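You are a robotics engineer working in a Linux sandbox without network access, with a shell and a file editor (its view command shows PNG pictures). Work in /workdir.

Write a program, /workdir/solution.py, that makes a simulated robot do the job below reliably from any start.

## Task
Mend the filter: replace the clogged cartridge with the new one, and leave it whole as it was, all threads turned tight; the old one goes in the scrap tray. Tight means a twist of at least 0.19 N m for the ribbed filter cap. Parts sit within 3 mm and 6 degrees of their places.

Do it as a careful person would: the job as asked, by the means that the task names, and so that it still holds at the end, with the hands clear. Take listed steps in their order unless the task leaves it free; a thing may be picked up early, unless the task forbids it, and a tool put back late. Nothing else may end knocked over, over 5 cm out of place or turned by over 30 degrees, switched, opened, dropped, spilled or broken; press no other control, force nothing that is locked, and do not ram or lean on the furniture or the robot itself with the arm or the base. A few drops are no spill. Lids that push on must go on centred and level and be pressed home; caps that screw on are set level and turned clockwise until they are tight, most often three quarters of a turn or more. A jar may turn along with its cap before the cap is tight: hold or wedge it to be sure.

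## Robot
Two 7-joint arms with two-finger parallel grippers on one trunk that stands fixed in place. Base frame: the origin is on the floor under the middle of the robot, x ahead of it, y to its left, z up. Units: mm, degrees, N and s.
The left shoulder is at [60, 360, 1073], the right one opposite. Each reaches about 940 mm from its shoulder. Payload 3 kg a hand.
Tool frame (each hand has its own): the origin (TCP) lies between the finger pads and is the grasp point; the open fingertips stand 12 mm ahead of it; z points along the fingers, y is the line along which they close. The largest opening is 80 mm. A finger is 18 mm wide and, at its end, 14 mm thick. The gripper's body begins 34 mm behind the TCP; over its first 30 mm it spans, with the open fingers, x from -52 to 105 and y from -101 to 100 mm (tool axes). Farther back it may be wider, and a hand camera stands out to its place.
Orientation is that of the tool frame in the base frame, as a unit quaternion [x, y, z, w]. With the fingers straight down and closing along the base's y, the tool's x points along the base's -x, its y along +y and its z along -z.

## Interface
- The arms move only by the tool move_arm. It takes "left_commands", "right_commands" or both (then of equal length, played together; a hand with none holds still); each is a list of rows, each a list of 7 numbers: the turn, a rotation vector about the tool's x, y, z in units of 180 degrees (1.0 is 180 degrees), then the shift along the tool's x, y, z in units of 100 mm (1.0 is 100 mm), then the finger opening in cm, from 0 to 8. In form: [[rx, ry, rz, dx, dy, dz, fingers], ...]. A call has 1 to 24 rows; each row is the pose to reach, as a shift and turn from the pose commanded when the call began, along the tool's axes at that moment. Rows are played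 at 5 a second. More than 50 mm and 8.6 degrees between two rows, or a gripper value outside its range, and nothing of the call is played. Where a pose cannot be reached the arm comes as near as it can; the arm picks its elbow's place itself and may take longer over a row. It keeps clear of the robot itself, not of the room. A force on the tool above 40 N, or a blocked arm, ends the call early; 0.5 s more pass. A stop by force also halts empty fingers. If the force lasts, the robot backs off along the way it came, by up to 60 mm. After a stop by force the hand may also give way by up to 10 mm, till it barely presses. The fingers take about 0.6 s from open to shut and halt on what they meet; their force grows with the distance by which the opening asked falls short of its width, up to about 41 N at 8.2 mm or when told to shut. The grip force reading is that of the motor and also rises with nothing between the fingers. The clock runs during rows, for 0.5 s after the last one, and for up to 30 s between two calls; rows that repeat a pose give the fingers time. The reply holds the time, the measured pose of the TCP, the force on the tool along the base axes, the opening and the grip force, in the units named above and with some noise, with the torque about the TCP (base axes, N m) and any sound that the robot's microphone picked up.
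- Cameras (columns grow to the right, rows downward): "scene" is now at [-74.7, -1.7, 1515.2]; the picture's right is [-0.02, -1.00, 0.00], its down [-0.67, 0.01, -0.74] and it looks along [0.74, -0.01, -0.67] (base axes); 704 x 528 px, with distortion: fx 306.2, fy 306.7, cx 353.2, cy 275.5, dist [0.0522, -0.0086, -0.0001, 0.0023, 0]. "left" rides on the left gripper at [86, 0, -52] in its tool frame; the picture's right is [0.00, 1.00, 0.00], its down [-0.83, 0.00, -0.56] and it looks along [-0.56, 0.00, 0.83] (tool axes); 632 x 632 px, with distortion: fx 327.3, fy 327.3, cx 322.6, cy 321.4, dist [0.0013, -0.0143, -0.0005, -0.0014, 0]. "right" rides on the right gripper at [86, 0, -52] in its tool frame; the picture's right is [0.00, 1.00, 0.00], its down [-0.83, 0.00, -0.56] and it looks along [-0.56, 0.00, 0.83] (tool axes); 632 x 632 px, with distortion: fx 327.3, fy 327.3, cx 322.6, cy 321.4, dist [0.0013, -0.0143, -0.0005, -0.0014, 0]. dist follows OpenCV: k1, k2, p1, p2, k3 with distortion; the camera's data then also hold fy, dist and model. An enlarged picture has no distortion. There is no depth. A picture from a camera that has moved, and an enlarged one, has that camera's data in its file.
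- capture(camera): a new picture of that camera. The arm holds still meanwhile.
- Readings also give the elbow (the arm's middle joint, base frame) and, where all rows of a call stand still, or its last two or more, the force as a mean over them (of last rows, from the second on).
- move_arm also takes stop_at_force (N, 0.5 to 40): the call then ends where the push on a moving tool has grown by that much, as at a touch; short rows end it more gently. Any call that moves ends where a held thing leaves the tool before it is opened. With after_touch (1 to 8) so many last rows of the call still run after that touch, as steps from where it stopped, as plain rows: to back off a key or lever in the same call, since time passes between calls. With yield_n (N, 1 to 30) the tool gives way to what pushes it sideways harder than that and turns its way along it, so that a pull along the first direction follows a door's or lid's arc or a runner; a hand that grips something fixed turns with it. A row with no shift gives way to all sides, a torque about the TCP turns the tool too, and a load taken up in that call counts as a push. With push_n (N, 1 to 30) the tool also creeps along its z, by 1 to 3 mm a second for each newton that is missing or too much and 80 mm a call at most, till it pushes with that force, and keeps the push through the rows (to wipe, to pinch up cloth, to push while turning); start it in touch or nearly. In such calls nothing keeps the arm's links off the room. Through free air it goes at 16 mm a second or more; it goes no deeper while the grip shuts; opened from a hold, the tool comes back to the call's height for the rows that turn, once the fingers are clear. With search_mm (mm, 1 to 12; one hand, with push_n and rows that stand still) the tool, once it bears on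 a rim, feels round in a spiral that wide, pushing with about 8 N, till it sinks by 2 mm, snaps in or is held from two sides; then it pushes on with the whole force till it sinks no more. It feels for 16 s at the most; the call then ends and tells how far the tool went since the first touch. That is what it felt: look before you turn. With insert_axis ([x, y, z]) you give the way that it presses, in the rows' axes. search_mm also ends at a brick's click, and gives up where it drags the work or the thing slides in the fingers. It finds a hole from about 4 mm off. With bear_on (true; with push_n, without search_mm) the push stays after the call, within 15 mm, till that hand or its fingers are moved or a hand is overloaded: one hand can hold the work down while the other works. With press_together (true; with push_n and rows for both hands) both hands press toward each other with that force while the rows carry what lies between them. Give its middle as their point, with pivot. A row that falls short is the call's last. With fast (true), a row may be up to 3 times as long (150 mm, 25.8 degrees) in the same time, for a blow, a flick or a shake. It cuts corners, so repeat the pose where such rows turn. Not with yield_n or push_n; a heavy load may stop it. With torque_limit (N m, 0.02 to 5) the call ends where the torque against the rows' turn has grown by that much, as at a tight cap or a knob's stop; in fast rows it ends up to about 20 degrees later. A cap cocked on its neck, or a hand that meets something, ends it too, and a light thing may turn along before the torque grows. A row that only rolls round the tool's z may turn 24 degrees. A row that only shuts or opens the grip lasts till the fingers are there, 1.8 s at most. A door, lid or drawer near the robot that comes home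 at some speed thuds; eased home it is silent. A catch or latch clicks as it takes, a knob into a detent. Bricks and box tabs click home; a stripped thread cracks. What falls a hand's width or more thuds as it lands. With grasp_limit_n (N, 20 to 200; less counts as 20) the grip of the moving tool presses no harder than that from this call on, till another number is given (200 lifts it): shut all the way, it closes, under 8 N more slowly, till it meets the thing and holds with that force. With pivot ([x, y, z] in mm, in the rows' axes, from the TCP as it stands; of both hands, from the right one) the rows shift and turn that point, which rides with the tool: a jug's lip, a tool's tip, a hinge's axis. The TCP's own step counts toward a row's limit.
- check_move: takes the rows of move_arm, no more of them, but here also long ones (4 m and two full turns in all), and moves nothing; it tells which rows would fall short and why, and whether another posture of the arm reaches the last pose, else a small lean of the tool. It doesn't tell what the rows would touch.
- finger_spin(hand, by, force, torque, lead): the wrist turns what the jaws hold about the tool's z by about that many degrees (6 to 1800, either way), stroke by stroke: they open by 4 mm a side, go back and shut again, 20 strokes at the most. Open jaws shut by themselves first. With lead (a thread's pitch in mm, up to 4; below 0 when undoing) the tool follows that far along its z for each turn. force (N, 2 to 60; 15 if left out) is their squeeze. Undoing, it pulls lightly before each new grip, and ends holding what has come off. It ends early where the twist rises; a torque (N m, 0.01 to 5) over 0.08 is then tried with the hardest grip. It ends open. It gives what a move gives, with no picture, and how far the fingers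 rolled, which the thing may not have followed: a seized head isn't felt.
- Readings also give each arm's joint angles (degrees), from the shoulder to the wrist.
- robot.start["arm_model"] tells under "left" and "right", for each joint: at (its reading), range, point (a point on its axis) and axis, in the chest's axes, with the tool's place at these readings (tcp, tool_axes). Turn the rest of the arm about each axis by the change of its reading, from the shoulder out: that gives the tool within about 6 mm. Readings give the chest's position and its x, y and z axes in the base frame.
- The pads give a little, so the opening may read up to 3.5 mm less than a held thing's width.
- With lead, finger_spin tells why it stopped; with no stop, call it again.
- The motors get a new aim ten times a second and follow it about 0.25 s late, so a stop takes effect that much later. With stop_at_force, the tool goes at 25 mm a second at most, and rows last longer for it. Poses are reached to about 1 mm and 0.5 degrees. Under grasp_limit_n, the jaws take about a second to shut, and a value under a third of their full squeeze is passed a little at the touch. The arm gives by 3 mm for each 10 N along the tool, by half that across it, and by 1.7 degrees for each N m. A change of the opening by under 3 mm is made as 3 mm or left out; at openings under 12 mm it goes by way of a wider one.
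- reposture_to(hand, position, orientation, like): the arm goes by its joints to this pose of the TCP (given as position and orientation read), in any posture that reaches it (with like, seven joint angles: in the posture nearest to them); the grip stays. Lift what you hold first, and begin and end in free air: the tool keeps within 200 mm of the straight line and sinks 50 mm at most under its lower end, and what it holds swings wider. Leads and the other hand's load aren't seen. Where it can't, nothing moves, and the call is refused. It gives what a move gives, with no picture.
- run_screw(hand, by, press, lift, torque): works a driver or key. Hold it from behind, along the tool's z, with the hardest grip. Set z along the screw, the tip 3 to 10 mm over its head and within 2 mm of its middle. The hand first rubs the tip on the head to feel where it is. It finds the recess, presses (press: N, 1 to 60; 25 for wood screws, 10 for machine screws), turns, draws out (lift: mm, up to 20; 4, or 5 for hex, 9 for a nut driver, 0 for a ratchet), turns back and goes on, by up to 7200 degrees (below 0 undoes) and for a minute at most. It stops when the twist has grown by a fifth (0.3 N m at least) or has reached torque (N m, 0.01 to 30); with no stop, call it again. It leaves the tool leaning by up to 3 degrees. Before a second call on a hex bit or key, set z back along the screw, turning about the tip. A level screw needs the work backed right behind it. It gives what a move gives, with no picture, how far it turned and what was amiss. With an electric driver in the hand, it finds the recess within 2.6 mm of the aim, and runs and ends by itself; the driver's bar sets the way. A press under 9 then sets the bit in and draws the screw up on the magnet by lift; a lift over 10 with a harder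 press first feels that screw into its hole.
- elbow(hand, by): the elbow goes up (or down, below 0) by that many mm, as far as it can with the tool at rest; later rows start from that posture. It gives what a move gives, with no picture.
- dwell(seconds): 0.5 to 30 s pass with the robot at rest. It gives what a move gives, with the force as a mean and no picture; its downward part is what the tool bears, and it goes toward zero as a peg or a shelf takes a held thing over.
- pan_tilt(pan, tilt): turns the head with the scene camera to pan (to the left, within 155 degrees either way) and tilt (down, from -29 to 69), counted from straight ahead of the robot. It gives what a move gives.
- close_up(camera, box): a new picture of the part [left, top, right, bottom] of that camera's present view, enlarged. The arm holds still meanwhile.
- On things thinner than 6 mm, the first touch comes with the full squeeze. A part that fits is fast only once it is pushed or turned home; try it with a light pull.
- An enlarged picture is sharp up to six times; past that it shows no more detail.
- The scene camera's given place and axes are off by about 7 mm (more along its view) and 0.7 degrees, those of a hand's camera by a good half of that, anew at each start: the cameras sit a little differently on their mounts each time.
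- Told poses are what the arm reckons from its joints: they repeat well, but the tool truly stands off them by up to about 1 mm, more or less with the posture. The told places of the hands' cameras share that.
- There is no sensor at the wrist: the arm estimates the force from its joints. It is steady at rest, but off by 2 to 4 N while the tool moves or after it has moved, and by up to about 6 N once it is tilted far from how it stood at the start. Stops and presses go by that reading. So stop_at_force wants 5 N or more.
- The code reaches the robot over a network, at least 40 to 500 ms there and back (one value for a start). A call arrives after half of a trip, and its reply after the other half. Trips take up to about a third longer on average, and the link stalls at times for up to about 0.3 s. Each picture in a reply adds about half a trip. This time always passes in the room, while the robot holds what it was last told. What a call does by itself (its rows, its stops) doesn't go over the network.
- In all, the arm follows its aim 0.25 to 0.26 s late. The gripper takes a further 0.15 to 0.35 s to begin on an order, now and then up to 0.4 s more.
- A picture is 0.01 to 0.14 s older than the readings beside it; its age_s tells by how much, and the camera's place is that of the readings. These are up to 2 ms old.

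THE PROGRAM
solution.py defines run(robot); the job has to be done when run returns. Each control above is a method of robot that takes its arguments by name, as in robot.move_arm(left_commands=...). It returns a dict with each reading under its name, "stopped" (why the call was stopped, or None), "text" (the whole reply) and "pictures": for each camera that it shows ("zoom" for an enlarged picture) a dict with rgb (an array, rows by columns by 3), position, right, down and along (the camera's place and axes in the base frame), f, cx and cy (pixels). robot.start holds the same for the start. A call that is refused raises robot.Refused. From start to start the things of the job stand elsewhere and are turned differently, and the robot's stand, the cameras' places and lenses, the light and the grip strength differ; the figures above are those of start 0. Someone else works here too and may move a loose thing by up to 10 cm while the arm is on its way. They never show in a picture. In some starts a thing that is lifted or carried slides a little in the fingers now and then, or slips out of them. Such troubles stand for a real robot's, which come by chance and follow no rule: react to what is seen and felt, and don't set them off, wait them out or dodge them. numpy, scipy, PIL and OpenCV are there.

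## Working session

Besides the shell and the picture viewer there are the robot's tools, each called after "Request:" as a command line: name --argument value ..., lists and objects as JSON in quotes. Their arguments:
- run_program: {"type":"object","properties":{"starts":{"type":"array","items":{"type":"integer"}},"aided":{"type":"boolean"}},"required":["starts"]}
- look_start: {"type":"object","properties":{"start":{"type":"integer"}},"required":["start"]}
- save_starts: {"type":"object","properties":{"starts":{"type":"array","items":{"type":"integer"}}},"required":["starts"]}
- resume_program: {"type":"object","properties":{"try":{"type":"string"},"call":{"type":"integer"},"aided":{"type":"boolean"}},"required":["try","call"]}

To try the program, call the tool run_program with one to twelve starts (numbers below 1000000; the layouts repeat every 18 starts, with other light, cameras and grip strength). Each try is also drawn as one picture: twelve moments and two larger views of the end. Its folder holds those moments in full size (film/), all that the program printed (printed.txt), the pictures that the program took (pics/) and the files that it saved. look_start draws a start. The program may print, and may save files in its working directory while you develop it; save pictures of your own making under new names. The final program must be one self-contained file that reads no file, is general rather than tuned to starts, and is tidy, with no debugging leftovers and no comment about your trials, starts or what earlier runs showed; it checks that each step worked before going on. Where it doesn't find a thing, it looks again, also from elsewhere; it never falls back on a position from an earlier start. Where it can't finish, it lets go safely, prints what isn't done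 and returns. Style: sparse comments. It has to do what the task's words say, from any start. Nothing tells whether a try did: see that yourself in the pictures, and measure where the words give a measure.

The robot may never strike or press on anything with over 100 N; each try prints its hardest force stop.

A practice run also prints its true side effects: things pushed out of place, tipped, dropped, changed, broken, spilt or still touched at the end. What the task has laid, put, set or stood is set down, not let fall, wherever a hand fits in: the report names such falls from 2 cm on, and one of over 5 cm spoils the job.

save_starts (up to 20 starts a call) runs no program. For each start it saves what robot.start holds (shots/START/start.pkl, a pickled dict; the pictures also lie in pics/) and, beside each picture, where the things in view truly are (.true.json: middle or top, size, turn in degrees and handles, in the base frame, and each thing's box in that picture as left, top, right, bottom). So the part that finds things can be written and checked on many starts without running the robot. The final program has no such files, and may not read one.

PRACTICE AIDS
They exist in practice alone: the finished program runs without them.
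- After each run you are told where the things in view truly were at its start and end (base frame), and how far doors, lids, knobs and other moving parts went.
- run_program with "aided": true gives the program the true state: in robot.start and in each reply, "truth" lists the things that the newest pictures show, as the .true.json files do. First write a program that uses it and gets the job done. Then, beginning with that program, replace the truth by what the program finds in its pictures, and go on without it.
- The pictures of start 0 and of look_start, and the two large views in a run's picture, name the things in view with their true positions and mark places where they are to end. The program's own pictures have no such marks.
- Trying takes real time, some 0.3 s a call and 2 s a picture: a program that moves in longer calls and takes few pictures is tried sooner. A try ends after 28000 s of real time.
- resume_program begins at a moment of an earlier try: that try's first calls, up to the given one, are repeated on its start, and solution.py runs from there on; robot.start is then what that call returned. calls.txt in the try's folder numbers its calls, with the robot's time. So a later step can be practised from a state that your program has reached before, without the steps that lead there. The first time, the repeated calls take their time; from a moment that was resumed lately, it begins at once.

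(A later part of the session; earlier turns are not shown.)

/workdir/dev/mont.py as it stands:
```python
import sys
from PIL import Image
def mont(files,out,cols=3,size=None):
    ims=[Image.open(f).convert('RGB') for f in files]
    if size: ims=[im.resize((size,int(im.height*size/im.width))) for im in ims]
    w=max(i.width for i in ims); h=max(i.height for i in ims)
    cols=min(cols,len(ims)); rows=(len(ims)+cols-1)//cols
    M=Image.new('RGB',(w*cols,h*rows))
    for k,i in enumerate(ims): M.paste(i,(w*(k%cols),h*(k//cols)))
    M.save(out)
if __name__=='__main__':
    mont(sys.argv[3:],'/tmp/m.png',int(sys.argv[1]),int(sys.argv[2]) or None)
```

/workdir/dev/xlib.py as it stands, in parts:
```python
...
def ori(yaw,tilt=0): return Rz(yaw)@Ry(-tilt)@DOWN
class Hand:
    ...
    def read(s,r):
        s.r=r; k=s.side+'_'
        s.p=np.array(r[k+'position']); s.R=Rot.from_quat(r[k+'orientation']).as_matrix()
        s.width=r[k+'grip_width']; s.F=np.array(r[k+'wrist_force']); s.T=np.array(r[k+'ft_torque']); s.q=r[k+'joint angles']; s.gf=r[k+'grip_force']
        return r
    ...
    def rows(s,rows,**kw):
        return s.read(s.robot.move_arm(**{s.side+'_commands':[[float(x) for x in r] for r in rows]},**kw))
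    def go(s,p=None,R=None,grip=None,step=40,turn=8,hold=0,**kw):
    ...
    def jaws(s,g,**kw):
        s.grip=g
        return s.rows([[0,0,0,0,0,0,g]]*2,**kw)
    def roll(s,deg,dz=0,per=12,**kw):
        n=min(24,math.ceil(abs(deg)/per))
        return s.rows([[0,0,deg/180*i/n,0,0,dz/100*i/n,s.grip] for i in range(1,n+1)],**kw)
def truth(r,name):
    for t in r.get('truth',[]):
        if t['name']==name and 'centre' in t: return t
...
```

View /tmp/m.png

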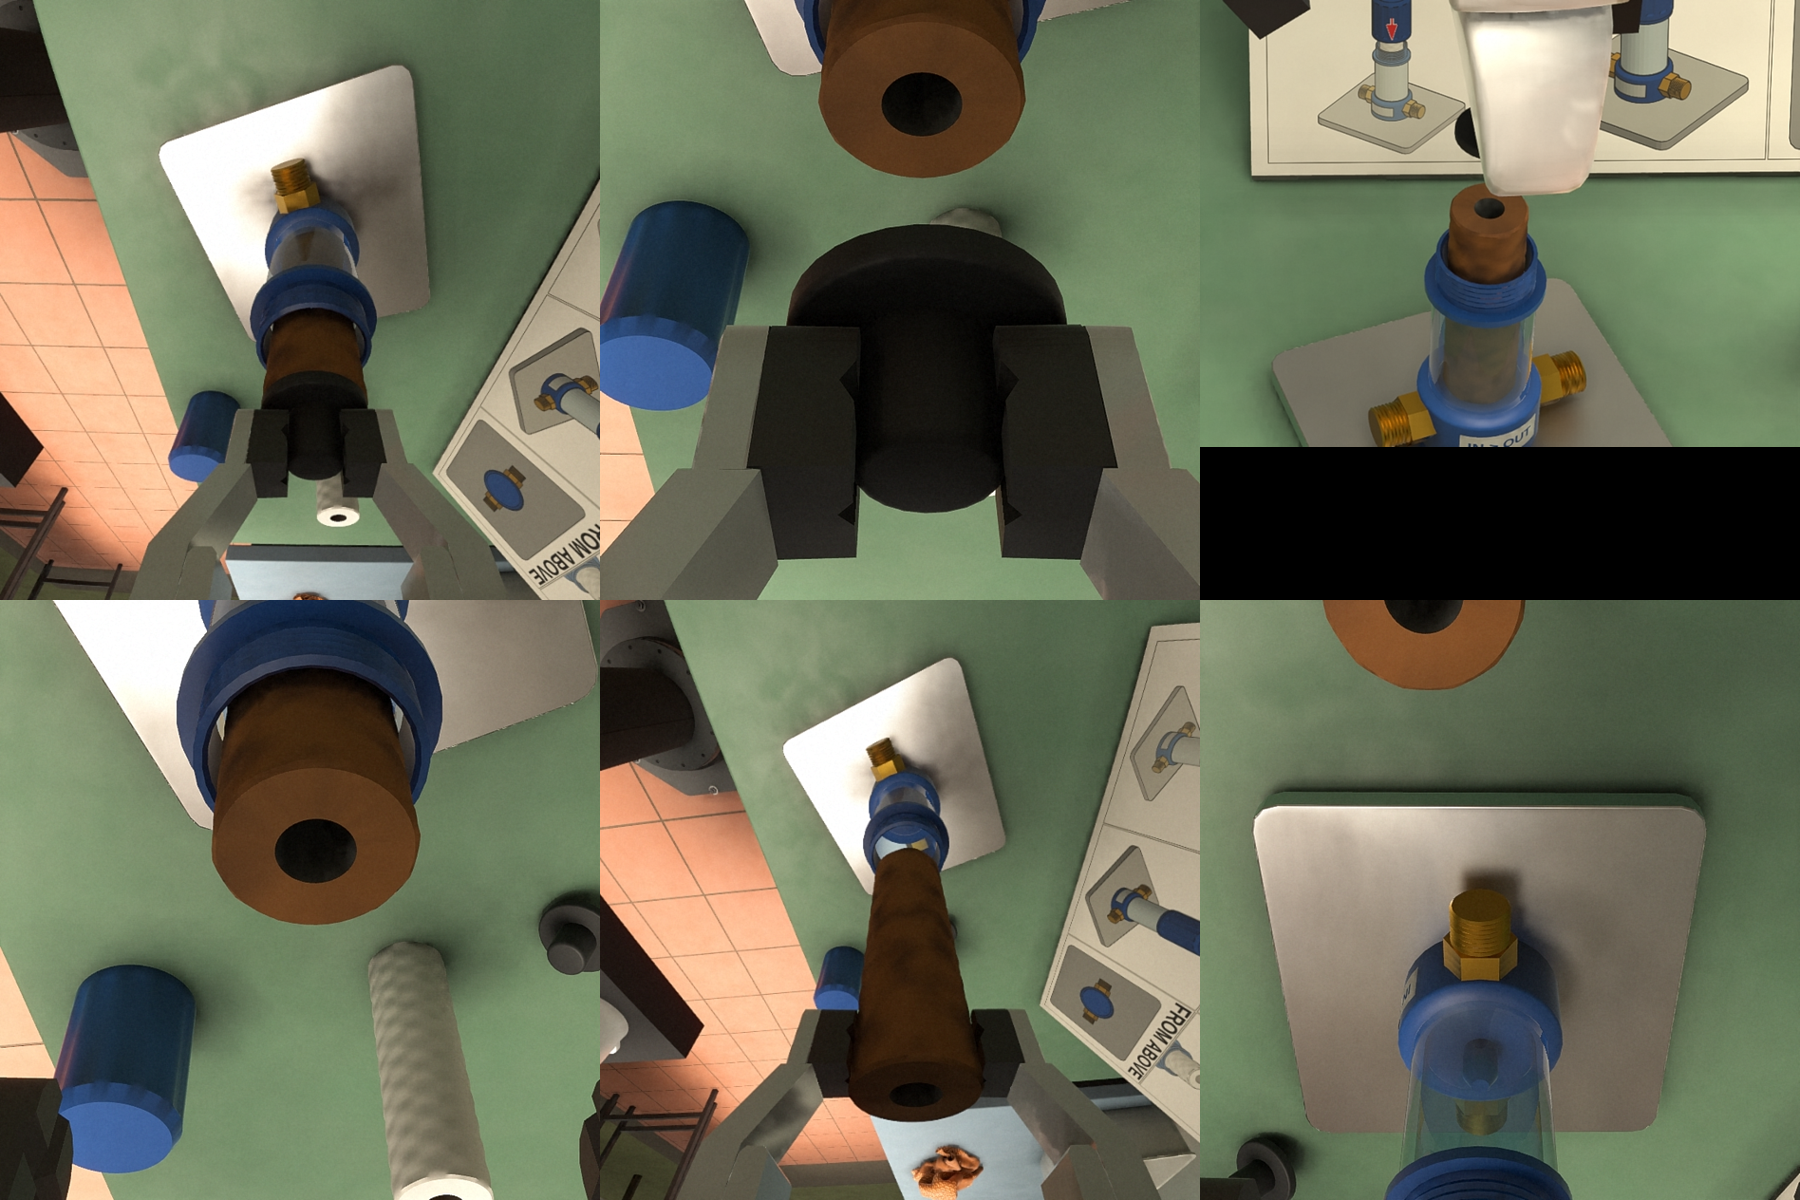

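```bash
cd /workdir; p=runs/005_start1/pics; python3 dev/mont.py 4 450 $p/083_right.png $p/087_right.png $p/091_right.png $p/104_right.png $p/109_right.png $p/112_right.png $p/114_right.png $p/119_right.png
```

```text
(no output)
```

View /tmp/m.png

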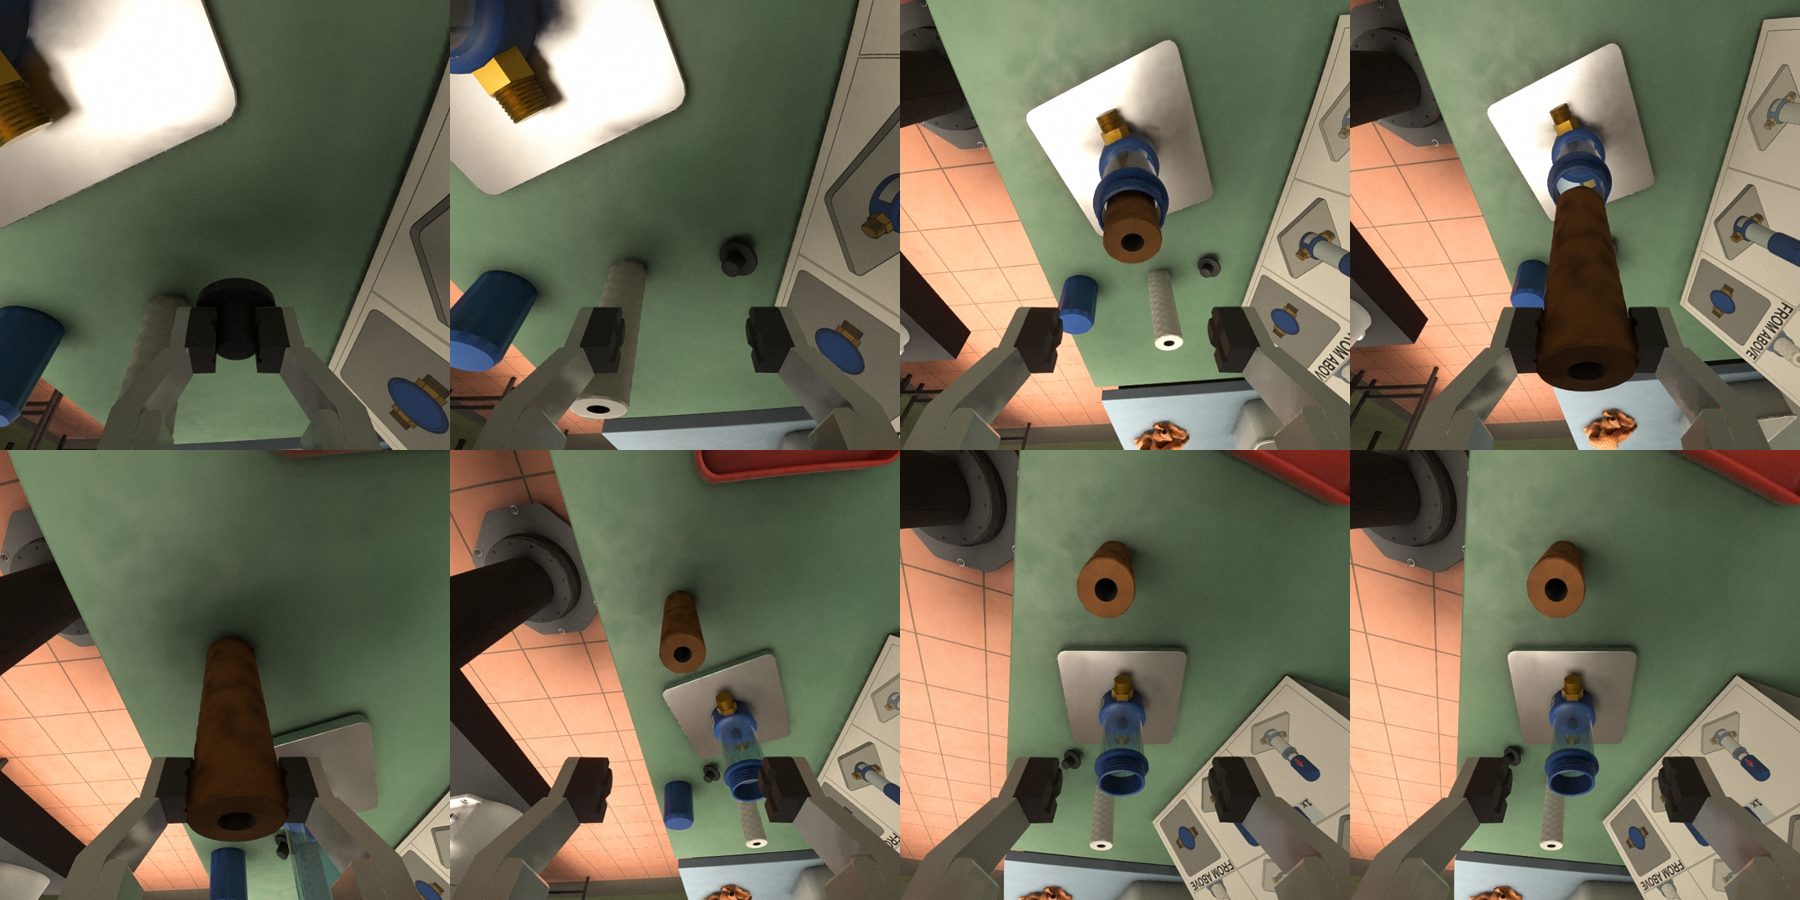

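```bash
cd /workdir; cat >> dev/xlib.py <<'EOF'
def brief(h,tag=''):
    r=h.r; yaw=math.degrees(math.atan2(-h.R[0,1],h.R[1,1]))
    extra={k:v for k,v in r.items() if not k.startswith(('left','right_','right joints','chest','head','text','truth','pictures','clock','stopped'))}
    print(tag,h.p,'yaw %.0f'%yaw,'w',h.width,'gf',h.gf,'F',h.F,'Tz',h.T[2],(r['stopped'] or '')[:70],extra or '')
S,O,N,C,B='cartridge stopper','clogged cartridge','cartridge','ribbed filter cap','washer filter body'
EOF
cat > dev/x1.py <<'EOF'
def run(robot):
    h=Hand(robot,'right'); L=Hand(robot,'left')
    def tr(*names,cam='right'):
        r=robot.capture(camera=cam)
        print('      ',*[(n[-7:],t['centre'],t['yaw'],t['tilt']) for n in names for t in [truth(r,n)] if t])
    c=np.array([578,-100.]); n=np.array([604,-290.])
    L.go([420,340,1120],hold=2)
    h.go([*c,1000],ori(-20),hold=2); h.go([*c,897],ori(-20),hold=2)
    z=897
    for k in range(9):
        h.jaws(0)
        h.roll(150,0) if False else h.roll(-150,-1.25,per=15); z+=1.25; brief(h,'undo')
        if k>=6:
            p=h.p.copy(); h.go(p+[0,0,4],hold=3); brief(h,' pull'); tr(C)
            if h.F[2]>-5 and h.p[2]-p[2]>3: break
            h.go(p,hold=1)
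        h.jaws(7); h.roll(150,0,per=22); h.go([*c,z],ori(-20),hold=1)
    print(h.q)
    h.go([*c,975],hold=1); h.roll(100,per=15); h.go([*c,975],ori(20),hold=1)
    h.go([690,-230,975],hold=1); h.go([690,-230,810],hold=1); h.go([690,-230,775],step=4,stop_at_force=5); brief(h,'park')
    h.jaws(8); h.go([690,-230,1000],hold=1); h.go([450,-330,1100],ori(0),hold=1); print(h.q)
    L.go([*c,960],ori(-40),grip=6,hold=2); tr(S,O,cam='left'); L.go([*c,882],hold=2); L.jaws(0); brief(L,'old')
    L.go([*c,985],hold=1); L.go([620,260,985],ori(-10),hold=1); L.go([620,260,860],hold=1); L.go([620,260,830],step=4,stop_at_force=5); brief(L,'tray'); tr(S,O,cam='left')
    L.jaws(6); L.go([620,260,960],hold=1); tr(S,O,cam='left')
    h.go([*n,930],ori(10),grip=6,hold=2); tr(N); h.go([*n,839],hold=2); h.jaws(0); brief(h,'new')
    h.go([*n,985],hold=1); h.go([*c,985],ori(25),hold=2); tr(N)
    for d in (4,3,2,1,0):
        h.go([c[0]+d,c[1],970],hold=2); h.go([c[0]+d,c[1],876],step=5,stop_at_force=6); brief(h,'ins %g'%d); tr(N,B)
    h.jaws(6); h.go([*c,960],hold=2); tr(N); robot.close_up(camera='right',box=[220,220,420,420])
    h.go([450,-330,1100],ori(0),hold=1)
    L.go([620,260,869],grip=4,hold=2); L.jaws(0); brief(L,'stopper'); L.go([620,260,950],hold=1); L.go([*c,950],ori(-40),hold=2); tr(S,N,cam='left')
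    for d in (3,2,1.5,1,0.5,0):
        L.go([c[0]+d,c[1],922],hold=2); L.go([c[0]+d,c[1],902],step=2,stop_at_force=5); brief(L,'plug %g'%d); tr(S,N,cam='left')
    L.jaws(4); L.go([*c,980],hold=2); tr(S,N,cam='left'); L.go([420,340,1120],ori(0),hold=2)
    h.go([690,-230,900],ori(20),grip=8,hold=2); tr(C); h.go([690,-230,788],hold=2); h.jaws(0); h.go([690,-230,980],hold=1); h.go([*c,980],ori(60),hold=1); h.go([*c,980],ori(110),hold=2); tr(C)
    h.go([*c,925],hold=2); h.go([*c,890],step=3,stop_at_force=6); brief(h,'cap set'); tr(C)
EOF
cat dev/xlib.py dev/x1.py > solution.py
```

```text
(no output)
```

Request:
run_program --starts '[1]' --aided true

```text
start 1: the program ran to its end; ended at 220 s after 131 calls; force stops 0; side effects: filter cap is still touched; picture: runs/006_start1/film.png
truly, at the start (base frame, mm): washer filter body middle [578.0, -100.0, 802.0], turned -73.0 degrees; cartridge middle [604.0, -290.0, 794.0], turned -173.0 degrees; ribbed filter cap middle [578.0, -100.0, 882.0], turned -73.0 degrees; clogged cartridge middle [578.0, -100.0, 837.0], turned -73.0 degrees; scrap tray top [620.0, 260.0, 744.0], turned -90.0 degrees; scrap tray middle [620.0, 260.0, 757.0], turned -90.0 degrees
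truly, at the end (base frame, mm): washer filter body middle [578.0, -100.0, 802.0], turned -73.0 degrees; cartridge middle [578.0, -100.0, 837.0], turned -159.0 degrees; cartridge stopper middle [578.0, -100.0, 896.0], turned -74.0 degrees; ribbed filter cap middle [578.0, -100.0, 891.0], turned 32.0 degrees; clogged cartridge middle [620.0, 260.0, 798.0], turned -43.0 degrees; scrap tray top [620.0, 260.0, 744.0], turned -90.0 degrees; filter leaflet middle [850.0, -213.0, 873.0], turned -93.0 degrees; scrap tray middle [620.0, 260.0, 757.0], turned -90.0 degrees
ged by as mu 
       ('rtridge', [579.0, -100.0, 837.0], -159.0, 1) ('er body', [578.0, -100.0, 802.0], -73.0, 0)
ins 0 [578.1 -99.4 881.8] yaw 25 w 33.6 gf 25.0 F [-0.7 -0.1 -0.4] Tz -0.14 stopped in row 19 (right hand): the force on the tool changed by as mu 
       ('rtridge', [578.0, -99.0, 837.0], -159.0, 1) ('er body', [578.0, -100.0, 802.0], -73.0, 0)
       ('rtridge', [578.0, -100.0, 837.0], -159.0, 0)
stopper [620.6 260.  868.5] yaw -10 w 14.7 gf 25.4 F [ 0.9 -1.1  0.7] Tz -0.07  
       ('stopper', [577.0, -100.0, 939.0], -73.0, 0) ('rtridge', [578.0, -100.0, 837.0], -159.0, 0)
plug 3 [ 581.3 -100.1  915.3] yaw -40 w 14.7 gf 25.0 F [ 1.1 -0.4 -0.6] Tz 0.04 stopped in row 6 (left hand): the force on the tool changed by as much 
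       ('stopper', [581.0, -99.0, 905.0], -73.0, 0) ('rtridge', [578.0, -100.0, 837.0], -159.0, 0)
plug 2 [ 580.4 -100.   915.5] yaw -40 w 14.7 gf 25.2 F [0.2 0.5 0.3] Tz 0.04 stopped in row 7 (left hand): the force on the tool changed by as much 
       ('stopper', [580.0, -99.0, 904.0], -73.0, 0) ('rtridge', [578.0, -100.0, 837.0], -159.0, 0)
plug 1.5 [579.8 -99.3 915.6] yaw -40 w 14.7 gf 25.1 F [ 1.1 -0.4  0.4] Tz 0.02 stopped in row 6 (left hand): the force on the tool changed by as much 
       ('stopper', [579.0, -99.0, 904.0], -73.0, 0) ('rtridge', [578.0, -100.0, 837.0], -159.0, 0)
plug 1 [ 578.7 -100.9  907.4] yaw -40 w 14.7 gf 24.8 F [0.6 0.1 0.8] Tz 0.02 stopped in row 10 (left hand): the force on the tool changed by as muc 
       ('stopper', [578.0, -100.0, 897.0], -73.0, 0) ('rtridge', [578.0, -100.0, 837.0], -159.0, 0)
plug 0.5 [ 578.5 -100.3  907.5] yaw -40 w 14.7 gf 25.2 F [0.3 0.1 1.5] Tz 0.04 stopped in row 11 (left hand): the force on the tool changed by as muc 
       ('stopper', [578.0, -100.0, 897.0], -73.0, 0) ('rtridge', [578.0, -100.0, 837.0], -159.0, 0)
plug 0 [577.9 -99.2 915.1] yaw -40 w 14.7 gf 25.0 F [ 0.9 -0.1 -0.1] Tz 0.02 stopped in row 7 (left hand): the force on the tool changed by as much 
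       ('stopper', [577.0, -99.0, 904.0], -73.0, 0) ('rtridge', [578.0, -100.0, 837.0], -159.0, 0)
       ('stopper', [578.0, -100.0, 896.0], -74.0, 0) ('rtridge', [578.0, -100.0, 837.0], -159.0, 0)
       ('ter cap', [690.0, -230.0, 773.0], -60.0, 0)
       ('ter cap', [578.0, -100.0, 966.0], 31.0, 0)
cap set [578.1 -99.6 906. ] yaw 110 w 53.1 gf 25.0 F [-0.4  2.2 -0.5] Tz 0.01 stopped in row 8 (right hand): the force on the tool changed by as muc 
       ('ter cap', [578.0, -100.0, 891.0], 32.0, 0)
```

```bash
cd /workdir; d=$(ls -d runs/* | tail -1); cut -c1-200 $d/printed.txt
```

```text
undo [577.4 -99.2 897.8] yaw 130 w 53.8 gf 24.9 F [-2.6  2.9  1.4] Tz -0.09  
undo [ 578.8 -100.5  899.7] yaw 131 w 53.8 gf 25.3 F [ 2.1 -2.8 -0.1] Tz 0.03  
undo [ 578.2 -100.2  901. ] yaw 130 w 53.8 gf 24.8 F [ 2.1 -1.8  0.2] Tz -0.13  
undo [ 578.4 -100.1  901.4] yaw 131 w 53.8 gf 25.0 F [ 2.8  3.  -2.1] Tz -0.06  
undo [577.9 -99.6 903.3] yaw 130 w 53.8 gf 25.5 F [-1.2  0.   0.6] Tz -0.04  
undo [578.  -99.9 903.8] yaw 130 w 53.4 gf 24.8 F [-1.9 -0.5 -0.9] Tz 0.05  
undo [578.2 -99.8 905.7] yaw 131 w 53.4 gf 25.0 F [-2.  -0.2 -0.1] Tz -0.03  
 pull [578.1 -99.8 905.8] yaw 130 w 53.4 gf 24.7 F [ -1.2   0.5 -11.8] Tz -0.06  
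       ('ter cap', [578.0, -100.0, 891.0], -99.0, 0)
undo [578.  -99.8 907.3] yaw 131 w 53.4 gf 25.2 F [-1.2  0.6 -0.2] Tz -0.07  
 pull [578.3 -99.8 911.1] yaw 131 w 53.4 gf 24.8 F [-0.5  0.2 -0.5] Tz -0.11  
       ('ter cap', [578.0, -100.0, 897.0], 51.0, 1)
[-8.8, 21.7, 36.5, 120.2, -18.9, 43.4, -91.2]
park [ 690.2 -230.6  787.5] yaw 20 w 53.4 gf 24.8 F [-0.7 -0.2  1.1] Tz -0.08 stopped in row 8 (right hand): the force on the tool changed by as muc 
[-12.3, -30.0, 14.9, 143.0, 8.3, 66.3, -2.8]
       ('stopper', [578.0, -100.0, 896.0], -73.0, 0) ('rtridge', [578.0, -100.0, 837.0], -73.0, 0)
old [578.3 -99.5 881.9] yaw -40 w 33.6 gf 25.1 F [ 1.2 -0.3  0.9] Tz -0.02  
tray [620.4 259.5 843. ] yaw -10 w 33.6 gf 24.8 F [0.4 0.1 1. ] Tz -0.01 stopped in row 7 (left hand): the force on the tool changed by as much 
       ('stopper', [621.0, 259.0, 858.0], -43.0, 0) ('rtridge', [620.0, 259.0, 798.0], -43.0, 0)
       ('stopper', [620.0, 260.0, 857.0], -43.0, 0) ('rtridge', [620.0, 259.0, 798.0], -43.0, 0)
       ('rtridge', [604.0, -290.0, 794.0], -173.0, 0)
new [ 603.6 -289.8  839.2] yaw 10 w 33.6 gf 25.1 F [-1.2 -0.7  0.6] Tz -0.11  
       ('rtridge', [579.0, -100.0, 939.0], -158.0, 0)
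ins 4 [582.1 -99.6 964.3] yaw 25 w 33.6 gf 24.8 F [-0.7  0.1  0.2] Tz -0.07 stopped in row 3 (right hand): the force on the tool changed by as muc 
       ('rtridge', [583.0, -99.0, 919.0], -158.0, 0) ('er body', [578.0, -100.0, 802.0], -73.0, 0)
ins 3 [580.7 -99.5 882.3] yaw 25 w 33.6 gf 25.3 F [-2.2  0.3  0. ] Tz 0.0 stopped in row 19 (right hand): the force on the tool changed by as mu 
       ('rtridge', [580.0, -100.0, 837.0], -159.0, 1) ('er body', [578.0, -100.0, 802.0], -73.0, 0)
ins 2 [ 580.3 -100.2  882.3] yaw 25 w 33.6 gf 25.2 F [-1.3  0.3  0.3] Tz -0.08 stopped in row 19 (right hand): the force on the tool changed by as mu 
       ('rtridge', [580.0, -100.0, 837.0], -159.0, 2) ('er body', [578.0, -100.0, 802.0], -73.0, 0)
ins 1 [579.8 -99.6 882.2] yaw 25 w 33.6 gf 25.1 F [-1.8  0.2  1.1] Tz -0.15 stopped in row 19 (right hand): the force on the tool changed by as mu 
       ('rtridge', [579.0, -100.0, 837.0], -159.0, 1) ('er body', [578.0, -100.0, 802.0], -73.0, 0)
ins 0 [578.1 -99.4 881.8] yaw 25 w 33.6 gf 25.0 F [-0.7 -0.1 -0.4] Tz -0.14 stopped in row 19 (right hand): the force on the tool changed by as mu 
       ('rtridge', [578.0, -99.0, 837.0], -159.0, 1) ('er body', [578.0, -100.0, 802.0], -73.0, 0)
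       ('rtridge', [578.0, -100.0, 837.0], -159.0, 0)
stopper [620.6 260.  868.5] yaw -10 w 14.7 gf 25.4 F [ 0.9 -1.1  0.7] Tz -0.07  
       ('stopper', [577.0, -100.0, 939.0], -73.0, 0) ('rtridge', [578.0, -100.0, 837.0], -159.0, 0)
plug 3 [ 581.3 -100.1  915.3] yaw -40 w 14.7 gf 25.0 F [ 1.1 -0.4 -0.6] Tz 0.04 stopped in row 6 (left hand): the force on the tool changed by as much 
       ('stopper', [581.0, -99.0, 905.0], -73.0, 0) ('rtridge', [578.0, -100.0, 837.0], -159.0, 0)
plug 2 [ 580.4 -100.   915.5] yaw -40 w 14.7 gf 25.2 F [0.2 0.5 0.3] Tz 0.04 stopped in row 7 (left hand): the force on the tool changed by as much 
       ('stopper', [580.0, -99.0, 904.0], -73.0, 0) ('rtridge', [578.0, -100.0, 837.0], -159.0, 0)
plug 1.5 [579.8 -99.3 915.6] yaw -40 w 14.7 gf 25.1 F [ 1.1 -0.4  0.4] Tz 0.02 stopped in row 6 (left hand): the force on the tool changed by as much 
       ('stopper', [579.0, -99.0, 904.0], -73.0, 0) ('rtridge', [578.0, -100.0, 837.0], -159.0, 0)
plug 1 [ 578.7 -100.9  907.4] yaw -40 w 14.7 gf 24.8 F [0.6 0.1 0.8] Tz 0.02 stopped in row 10 (left hand): the force on the tool changed by as muc 
       ('stopper', [578.0, -100.0, 897.0], -73.0, 0) ('rtridge', [578.0, -100.0, 837.0], -159.0, 0)
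plug 0.5 [ 578.5 -100.3  907.5] yaw -40 w 14.7 gf 25.2 F [0.3 0.1 1.5] Tz 0.04 stopped in row 11 (left hand): the force on the tool changed by as muc 
       ('stopper', [578.0, -100.0, 897.0], -73.0, 0) ('rtridge', [578.0, -100.0, 837.0], -159.0, 0)
plug 0 [577.9 -99.2 915.1] yaw -40 w 14.7 gf 25.0 F [ 0.9 -0.1 -0.1] Tz 0.02 stopped in row 7 (left hand): the force on the tool changed by as much 
       ('stopper', [577.0, -99.0, 904.0], -73.0, 0) ('rtridge', [578.0, -100.0, 837.0], -159.0, 0)
       ('stopper', [578.0, -100.0, 896.0], -74.0, 0) ('rtridge', [578.0, -100.0, 837.0], -159.0, 0)
       ('ter cap', [690.0, -230.0, 773.0], -60.0, 0)
       ('ter cap', [578.0, -100.0, 966.0], 31.0, 0)
cap set [578.1 -99.6 906. ] yaw 110 w 53.1 gf 25.0 F [-0.4  2.2 -0.5] Tz 0.01 stopped in row 8 (right hand): the force on the tool changed by as muc 
       ('ter cap', [578.0, -100.0, 891.0], 32.0, 0)
```

```bash
cd /workdir; cat > dev/x1.py <<'EOF'
def run(robot):
    h=Hand(robot,'right'); h.grip=0
    def tr(*names,cam='right'):
        r=robot.capture(camera=cam)
        print('      ',*[(n[-7:],t['centre'],t['yaw'],t['tilt']) for n in names for t in [truth(r,n)] if t])
    c=np.array([578,-100.]); z=h.p[2]-1
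    tot=0
    for k in range(7):
        h.jaws(0)
        h.roll(140,140/120,per=12,torque_limit=0.15); z-=140/120; brief(h,'do'); tr(C,B)
        if h.r['stopped']: break
        h.jaws(7); h.roll(-140,0,per=22); h.go([*c,z],ori(110),hold=1)
    h.jaws(7); h.go([*c,z],ori(110),hold=1); h.rows([[0]*6+[7]]*3); brief(h,'free'); h.jaws(0); brief(h,'shut')
    for k in range(34):
        h.rows([[0,0,5/180,0,0,5/12000,0]]*3); brief(h,'fine'); print(h.r['text'].split('\n')[-1] if 'sound' in h.r['text'] else '',end='')
        if k%4==3: tr(C,B)
EOF
cat dev/xlib.py dev/x1.py > solution.py
```

```text
(no output)
```

Request:
resume_program --try "runs/006_start1" --call 131 --aided true

```text
start 1: the program ran to its end; ended at 292 s after 55 calls; force stops 0; side effects: filter cap is still touched; picture: runs/007_start1/film.png
truly, at the start (base frame, mm): washer filter body middle [578.0, -100.0, 802.0], turned -73.0 degrees; cartridge middle [604.0, -290.0, 794.0], turned -173.0 degrees; ribbed filter cap middle [578.0, -100.0, 882.0], turned -73.0 degrees; clogged cartridge middle [578.0, -100.0, 837.0], turned -73.0 degrees; scrap tray top [620.0, 260.0, 744.0], turned -90.0 degrees; scrap tray middle [620.0, 260.0, 757.0], turned -90.0 degrees
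truly, at the end (base frame, mm): washer filter body middle [578.0, -100.0, 802.0], turned -73.0 degrees; cartridge middle [578.0, -100.0, 837.0], turned -159.0 degrees; ribbed filter cap middle [578.0, -100.0, 888.0], turned -11.0 degrees; clogged cartridge middle [620.0, 260.0, 798.0], turned -43.0 degrees; scrap tray top [620.0, 260.0, 744.0], turned -90.0 degrees; filter leaflet middle [850.0, -213.0, 873.0], turned -93.0 degrees; scrap tray middle [620.0, 260.0, 757.0], turned -90.0 degrees
gf 25.2 F [-0.2 -0.5 -0.7] Tz -0.12  
fine [ 577.8 -100.1  902.7] yaw 55 w 53.4 gf 25.4 F [-1.5 -0.1 -0.5] Tz -0.09  
fine [ 577.8 -100.1  902.6] yaw 50 w 53.4 gf 24.3 F [-1.6 -1.2 -0.3] Tz 0.04  
       ('ter cap', [578.0, -100.0, 889.0], 100.0, 0) ('er body', [578.0, -100.0, 802.0], -73.0, 0)
fine [ 577.8 -100.1  902.6] yaw 45 w 53.4 gf 24.7 F [-1.9  0.   0.3] Tz -0.08  
fine [ 577.8 -100.   902.5] yaw 40 w 53.4 gf 25.3 F [-1.6 -0.7  0.1] Tz -0.1  
fine [ 577.7 -100.   902.5] yaw 35 w 53.4 gf 24.9 F [-1.6  0.1  0.3] Tz -0.12  
fine [ 577.7 -100.   902.5] yaw 30 w 53.4 gf 24.6 F [-1.   0.2  0.1] Tz 0.05  
       ('ter cap', [578.0, -100.0, 889.0], 80.0, 0) ('er body', [578.0, -100.0, 802.0], -73.0, 0)
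fine [ 577.7 -100.   902.4] yaw 25 w 53.4 gf 25.2 F [-0.8  0.3  0.4] Tz -0.02  
fine [ 577.7 -100.   902.4] yaw 20 w 53.4 gf 24.8 F [-1.4  0.7 -1.9] Tz -0.11  
fine [ 577.7 -100.   902.4] yaw 15 w 53.4 gf 24.2 F [-1.3 -0.5 -2.5] Tz -0.04  
fine [577.7 -99.9 902.3] yaw 10 w 53.4 gf 25.0 F [-1.5  1.  -2.8] Tz 0.04  
       ('ter cap', [578.0, -100.0, 889.0], 59.0, 0) ('er body', [578.0, -100.0, 802.0], -73.0, 0)
fine [577.7 -99.9 902.3] yaw 5 w 53.4 gf 24.7 F [-1.1  0.9 -3.8] Tz -0.1  
fine [577.7 -99.9 902.3] yaw -0 w 53.4 gf 24.4 F [-1.1 -0.2 -2.8] Tz 0.04  
fine [577.7 -99.9 902.2] yaw -5 w 53.4 gf 24.4 F [-0.9  0.8 -4.3] Tz -0.05  
fine [577.7 -99.9 902.2] yaw -10 w 53.4 gf 24.8 F [-0.8  0.9 -3.6] Tz 0.0  
       ('ter cap', [578.0, -100.0, 888.0], 39.0, 0) ('er body', [578.0, -100.0, 802.0], -73.0, 0)
fine [577.7 -99.8 902.2] yaw -15 w 53.4 gf 24.9 F [-0.9  0.9 -3.3] Tz 0.01  
fine [577.9 -99.7 901.9] yaw -20 w 53.4 gf 25.1 F [-1.6  1.9 -4.5] Tz -0.17  
fine [577.9 -99.7 901.9] yaw -25 w 53.4 gf 25.0 F [-1.1  1.  -4.4] Tz -0.14  
fine [577.9 -99.7 901.9] yaw -30 w 53.4 gf 24.5 F [-1.8  1.6 -2.9] Tz 0.01  
       ('ter cap', [578.0, -100.0, 888.0], 19.0, 0) ('er body', [578.0, -100.0, 802.0], -73.0, 0)
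fine [577.9 -99.7 901.8] yaw -35 w 53.4 gf 24.1 F [-0.9  0.9 -3.2] Tz 0.08  
fine [577.9 -99.6 901.8] yaw -40 w 53.4 gf 24.6 F [-0.6 -0.5 -3.6] Tz 0.02  
fine [577.9 -99.6 901.7] yaw -45 w 53.4 gf 25.0 F [-0.8  0.2 -4. ] Tz -0.12  
fine [577.9 -99.6 901.7] yaw -50 w 53.4 gf 24.4 F [-1.2  0.1 -3.2] Tz -0.26  
       ('ter cap', [578.0, -100.0, 888.0], -1.0, 0) ('er body', [578.0, -100.0, 802.0], -73.0, 0)
fine [578.  -99.6 901.7] yaw -55 w 53.4 gf 24.7 F [-2.3  0.1 -3.9] Tz -0.08  
fine [578.  -99.6 901.6] yaw -60 w 53.4 gf 24.5 F [-1.3  0.4 -3.2] Tz -0.09
```

```bash
cd /workdir; d=$(ls -d runs/* | tail -1); cut -c1-200 $d/printed.txt | head -48
```

```text
do [578.3 -99.8 905. ] yaw -30 w 53.1 gf 24.7 F [-1.5  1.6 -1. ] Tz 0.11  
       ('ter cap', [578.0, -100.0, 890.0], -108.0, 0) ('er body', [578.0, -100.0, 802.0], -73.0, 0)
do [577.5 -99.9 903.1] yaw 18 w 53.8 gf 25.1 F [-1.3  0.   0.5] Tz -0.07 stopped in row 9 (right hand): the torque grew by the amount asked; th 
       ('ter cap', [578.0, -100.0, 889.0], 160.0, 0) ('er body', [578.0, -100.0, 802.0], -73.0, 0)
free [ 577.8 -100.   902.8] yaw 110 w 69.8 gf 0.1 F [-1.4  0.4 -0.3] Tz -0.03  
shut [ 578.  -100.   902.9] yaw 110 w 53.8 gf 24.4 F [-1.2  0.3 -0.1] Tz 0.02  
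fine [ 578.  -100.   902.9] yaw 105 w 53.8 gf 24.9 F [-1.2  0.4 -0.6] Tz -0.2  
fine [ 578.  -100.   902.8] yaw 100 w 53.8 gf 25.0 F [-0.9 -0.3 -0.7] Tz -0.18  
fine [ 577.9 -100.   902.8] yaw 95 w 53.8 gf 24.9 F [-0.4 -0.4 -0.1] Tz -0.14  
fine [ 577.9 -100.   902.8] yaw 90 w 53.8 gf 25.0 F [-1.1  0.2 -0.5] Tz -0.05  
       ('ter cap', [578.0, -100.0, 889.0], 140.0, 0) ('er body', [578.0, -100.0, 802.0], -73.0, 0)
fine [ 577.9 -100.   902.7] yaw 85 w 53.8 gf 25.0 F [-1.2 -1.  -1.1] Tz 0.03  
fine [ 577.9 -100.   902.7] yaw 80 w 53.8 gf 24.7 F [-1.1  0.1 -0.9] Tz -0.1  
fine [ 577.9 -100.   902.6] yaw 75 w 53.8 gf 25.2 F [-0.7 -0.9 -0.7] Tz -0.04  
fine [ 577.9 -100.   902.6] yaw 70 w 53.4 gf 25.4 F [-1.1  0.5 -0.6] Tz -0.03  
       ('ter cap', [578.0, -100.0, 889.0], 120.0, 0) ('er body', [578.0, -100.0, 802.0], -73.0, 0)
fine [ 577.8 -100.   902.6] yaw 65 w 53.4 gf 24.8 F [-1.4 -0.4  0.3] Tz 0.04  
fine [ 577.8 -100.1  902.7] yaw 60 w 53.4 gf 25.2 F [-0.2 -0.5 -0.7] Tz -0.12  
fine [ 577.8 -100.1  902.7] yaw 55 w 53.4 gf 25.4 F [-1.5 -0.1 -0.5] Tz -0.09  
fine [ 577.8 -100.1  902.6] yaw 50 w 53.4 gf 24.3 F [-1.6 -1.2 -0.3] Tz 0.04  
       ('ter cap', [578.0, -100.0, 889.0], 100.0, 0) ('er body', [578.0, -100.0, 802.0], -73.0, 0)
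fine [ 577.8 -100.1  902.6] yaw 45 w 53.4 gf 24.7 F [-1.9  0.   0.3] Tz -0.08  
fine [ 577.8 -100.   902.5] yaw 40 w 53.4 gf 25.3 F [-1.6 -0.7  0.1] Tz -0.1  
fine [ 577.7 -100.   902.5] yaw 35 w 53.4 gf 24.9 F [-1.6  0.1  0.3] Tz -0.12  
fine [ 577.7 -100.   902.5] yaw 30 w 53.4 gf 24.6 F [-1.   0.2  0.1] Tz 0.05  
       ('ter cap', [578.0, -100.0, 889.0], 80.0, 0) ('er body', [578.0, -100.0, 802.0], -73.0, 0)
fine [ 577.7 -100.   902.4] yaw 25 w 53.4 gf 25.2 F [-0.8  0.3  0.4] Tz -0.02  
fine [ 577.7 -100.   902.4] yaw 20 w 53.4 gf 24.8 F [-1.4  0.7 -1.9] Tz -0.11  
fine [ 577.7 -100.   902.4] yaw 15 w 53.4 gf 24.2 F [-1.3 -0.5 -2.5] Tz -0.04  
fine [577.7 -99.9 902.3] yaw 10 w 53.4 gf 25.0 F [-1.5  1.  -2.8] Tz 0.04  
       ('ter cap', [578.0, -100.0, 889.0], 59.0, 0) ('er body', [578.0, -100.0, 802.0], -73.0, 0)
fine [577.7 -99.9 902.3] yaw 5 w 53.4 gf 24.7 F [-1.1  0.9 -3.8] Tz -0.1  
fine [577.7 -99.9 902.3] yaw -0 w 53.4 gf 24.4 F [-1.1 -0.2 -2.8] Tz 0.04  
fine [577.7 -99.9 902.2] yaw -5 w 53.4 gf 24.4 F [-0.9  0.8 -4.3] Tz -0.05  
fine [577.7 -99.9 902.2] yaw -10 w 53.4 gf 24.8 F [-0.8  0.9 -3.6] Tz 0.0  
       ('ter cap', [578.0, -100.0, 888.0], 39.0, 0) ('er body', [578.0, -100.0, 802.0], -73.0, 0)
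fine [577.7 -99.8 902.2] yaw -15 w 53.4 gf 24.9 F [-0.9  0.9 -3.3] Tz 0.01  
fine [577.9 -99.7 901.9] yaw -20 w 53.4 gf 25.1 F [-1.6  1.9 -4.5] Tz -0.17  
fine [577.9 -99.7 901.9] yaw -25 w 53.4 gf 25.0 F [-1.1  1.  -4.4] Tz -0.14  
fine [577.9 -99.7 901.9] yaw -30 w 53.4 gf 24.5 F [-1.8  1.6 -2.9] Tz 0.01  
       ('ter cap', [578.0, -100.0, 888.0], 19.0, 0) ('er body', [578.0, -100.0, 802.0], -73.0, 0)
fine [577.9 -99.7 901.8] yaw -35 w 53.4 gf 24.1 F [-0.9  0.9 -3.2] Tz 0.08  
fine [577.9 -99.6 901.8] yaw -40 w 53.4 gf 24.6 F [-0.6 -0.5 -3.6] Tz 0.02  
fine [577.9 -99.6 901.7] yaw -45 w 53.4 gf 25.0 F [-0.8  0.2 -4. ] Tz -0.12  
fine [577.9 -99.6 901.7] yaw -50 w 53.4 gf 24.4 F [-1.2  0.1 -3.2] Tz -0.26  
       ('ter cap', [578.0, -100.0, 888.0], -1.0, 0) ('er body', [578.0, -100.0, 802.0], -73.0, 0)
fine [578.  -99.6 901.7] yaw -55 w 53.4 gf 24.7 F [-2.3  0.1 -3.9] Tz -0.08  
fine [578.  -99.6 901.6] yaw -60 w 53.4 gf 24.5 F [-1.3  0.4 -3.2] Tz -0.09  
```

```bash
cd /workdir; cat > dev/x1.py <<'EOF'
def run(robot):
    h=Hand(robot,'right'); h.grip=0
    def tr():
        r=robot.capture(camera='right')
        return [(t['centre'][2],t['yaw']) for n in (C,B) for t in [truth(r,n)] if t]
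    c=np.array([578,-100.]); z=h.p[2]
    def tz(n=8):
        v=[h.read(robot.dwell(seconds=0.5))['right_ft_torque'][2] for i in range(n)]
        return round(float(np.mean(v)),3),round(float(np.std(v)),3)
    print('dwell3',[h.read(robot.dwell(seconds=3))['right_ft_torque'][2] for i in range(6)])
    for k in range(4):
        h.jaws(7); h.go(R=ori(30)); h.go([*c,z],ori(110),hold=1); h.jaws(0)
        h.roll(170,170/120,per=12); z-=170/120; print(k,tz(),tr())
    h.jaws(7); h.go(R=ori(30)); h.go([*c,z],ori(110),hold=1); print('free',tz()); h.jaws(0); print('shut',tz())
    for k in range(26):
        r=h.rows([[0,0,6/180,0,0,5/10000,0]]*2); snd={k:v for k,v in r.items() if 'sound' in k or 'heard' in k or 'micro' in k}
        print('yaw %.1f'%math.degrees(math.atan2(-h.R[0,1],h.R[1,1])),h.p[2],h.F,tz(),tr(),snd or '', r['stopped'] or '')
        if 'crack' in r['text']: print(r['text'][-300:])
EOF
cat dev/xlib.py dev/x1.py > solution.py
```

```text
(no output)
```

Request:
resume_program --try "runs/007_start1" --call 186 --aided true

```text
start 1: the program ran to its end; ended at 719 s after 342 calls; force stops 0; side effects: filter cap is still touched; picture: runs/008_start1/film.png
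truly, at the start (base frame, mm): washer filter body middle [578.0, -100.0, 802.0], turned -73.0 degrees; cartridge middle [604.0, -290.0, 794.0], turned -173.0 degrees; ribbed filter cap middle [578.0, -100.0, 882.0], turned -73.0 degrees; clogged cartridge middle [578.0, -100.0, 837.0], turned -73.0 degrees; scrap tray top [620.0, 260.0, 744.0], turned -90.0 degrees; scrap tray middle [620.0, 260.0, 757.0], turned -90.0 degrees
truly, at the end (base frame, mm): washer filter body middle [573.0, -99.0, 803.0], turned -88.0 degrees; cartridge middle [573.0, -99.0, 837.0], turned -174.0 degrees; ribbed filter cap middle [573.0, -99.0, 882.0], turned 15.0 degrees; clogged cartridge middle [620.0, 260.0, 798.0], turned -43.0 degrees; scrap tray top [620.0, 260.0, 744.0], turned -90.0 degrees; filter leaflet middle [850.0, -213.0, 873.0], turned -93.0 degrees; scrap tray middle [620.0, 260.0, 757.0], turned -90.0 degrees
dwell3 [-0.07, -0.04, -0.02, -0.02, -0.03, -0.02]
0 (-0.033, 0.008) [(886.0, 178.0), (802.0, -73.0)]
1 (-0.02, 0.02) [(885.0, 9.0), (802.0, -73.0)]
2 (-0.076, 0.021) [(884.0, -162.0), (802.0, -73.0)]
3 (0.251, 0.041) [(882.0, 30.0), (802.0, -73.0)]
free (0.136, 0.007)
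shut (0.008, 0.024)
yaw 105.1 896.5 [ 0.5  0.2 -0.7] (0.631, 0.046) [(882.0, 30.0), (802.0, -73.0)]  
yaw 99.4 896.5 [-1.4  0.7 -0.1] (0.974, 0.033) [(882.0, 29.0), (802.0, -74.0)]  
yaw 93.1 896.5 [-1.3 -1.   1.7] (0.591, 0.055) [(882.0, 28.0), (802.0, -75.0)]  
yaw 86.8 896.5 [-1.3 -1.9  2.5] (0.584, 0.05) [(882.0, 27.0), (802.0, -76.0)]  
yaw 80.6 896.5 [0.1 0.4 2.4] (0.48, 0.045) [(882.0, 27.0), (802.0, -76.0)]  
yaw 74.4 896.5 [-1.6  0.2  2.8] (0.064, 0.041) [(882.0, 27.0), (802.0, -76.0)]  
yaw 69.5 896.5 [-0.9 -1.8  3.4] (0.786, 0.048) [(882.0, 27.0), (802.0, -76.0)]  
yaw 63.1 896.4 [-2.  -0.6  3.9] (0.715, 0.058) [(882.0, 26.0), (802.0, -77.0)]  
yaw 56.9 896.4 [-0.9 -1.5  3.7] (0.621, 0.041) [(882.0, 25.0), (802.0, -78.0)]  
yaw 50.6 896.4 [-0.8  0.   3.3] (0.416, 0.038) [(882.0, 25.0), (802.0, -78.0)]  
yaw 44.4 896.5 [3.6 2.6 1.2] (0.258, 0.027) [(882.0, 25.0), (802.0, -78.0)]  
yaw 39.0 896.3 [-1.2 -2.2  3. ] (0.836, 0.067) [(882.0, 25.0), (802.0, -78.0)]  
yaw 33.4 896.2 [-0.2 -1.6  2.9] (0.769, 0.045) [(882.0, 24.0), (802.0, -79.0)]  
yaw 26.8 896.2 [-1.8 -1.1  4.2] (0.556, 0.042) [(882.0, 23.0), (802.0, -80.0)]  
yaw 20.7 896.1 [ 1.1 -1.7  3.2] (0.557, 0.055) [(882.0, 23.0), (802.0, -80.0)]  
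yaw 14.0 896.2 [0.9 0.  2.7] (0.264, 0.03) [(882.0, 22.0), (802.0, -81.0)]  
yaw 7.8 896.1 [ 1.9 -1.   4.8] (-0.105, 0.044) [(882.0, 22.0), (802.0, -81.0)]  
yaw 3.4 895.8 [-1.2 -1.2  5. ] (0.778, 0.06) [(882.0, 22.0), (802.0, -81.0)]  
yaw -3.1 895.7 [-0.6 -4.   3.7] (0.712, 0.076) [(882.0, 21.0), (802.0, -82.0)]  
yaw -9.1 895.6 [-0.8 -2.6  3.2] (0.654, 0.053) [(882.0, 20.0), (802.0, -83.0)]  
yaw -15.5 895.8 [ 0.4 -4.3  3.1] (0.321, 0.051) [(882.0, 20.0), (802.0, -83.0)]  
yaw -22.0 895.7 [ 2.2 -2.6  2.5] (0.228, 0.028) [(882.0, 20.0), (802.0, -84.0)]  
yaw -26.9 895.6 [-0.8 -4.8  3.2] (0.751, 0.056) [(882.0, 20.0), (802.0, -84.0)]  
yaw -32.8 895.3 [ 1.6 -4.7  3. ] (0.799, 0.043) [(882.0, 18.0), (802.0, -86.0)]  
yaw -39.0 895.2 [ 2.9 -7.2  3.6] (0.639, 0.06) [(882.0, 16.0), (802.0, -87.0)]  
yaw -45.8 895.1 [  1.5 -11.7   3.5] (0.444, 0.023) [(882.0, 15.0), (803.0, -88.0)]
```

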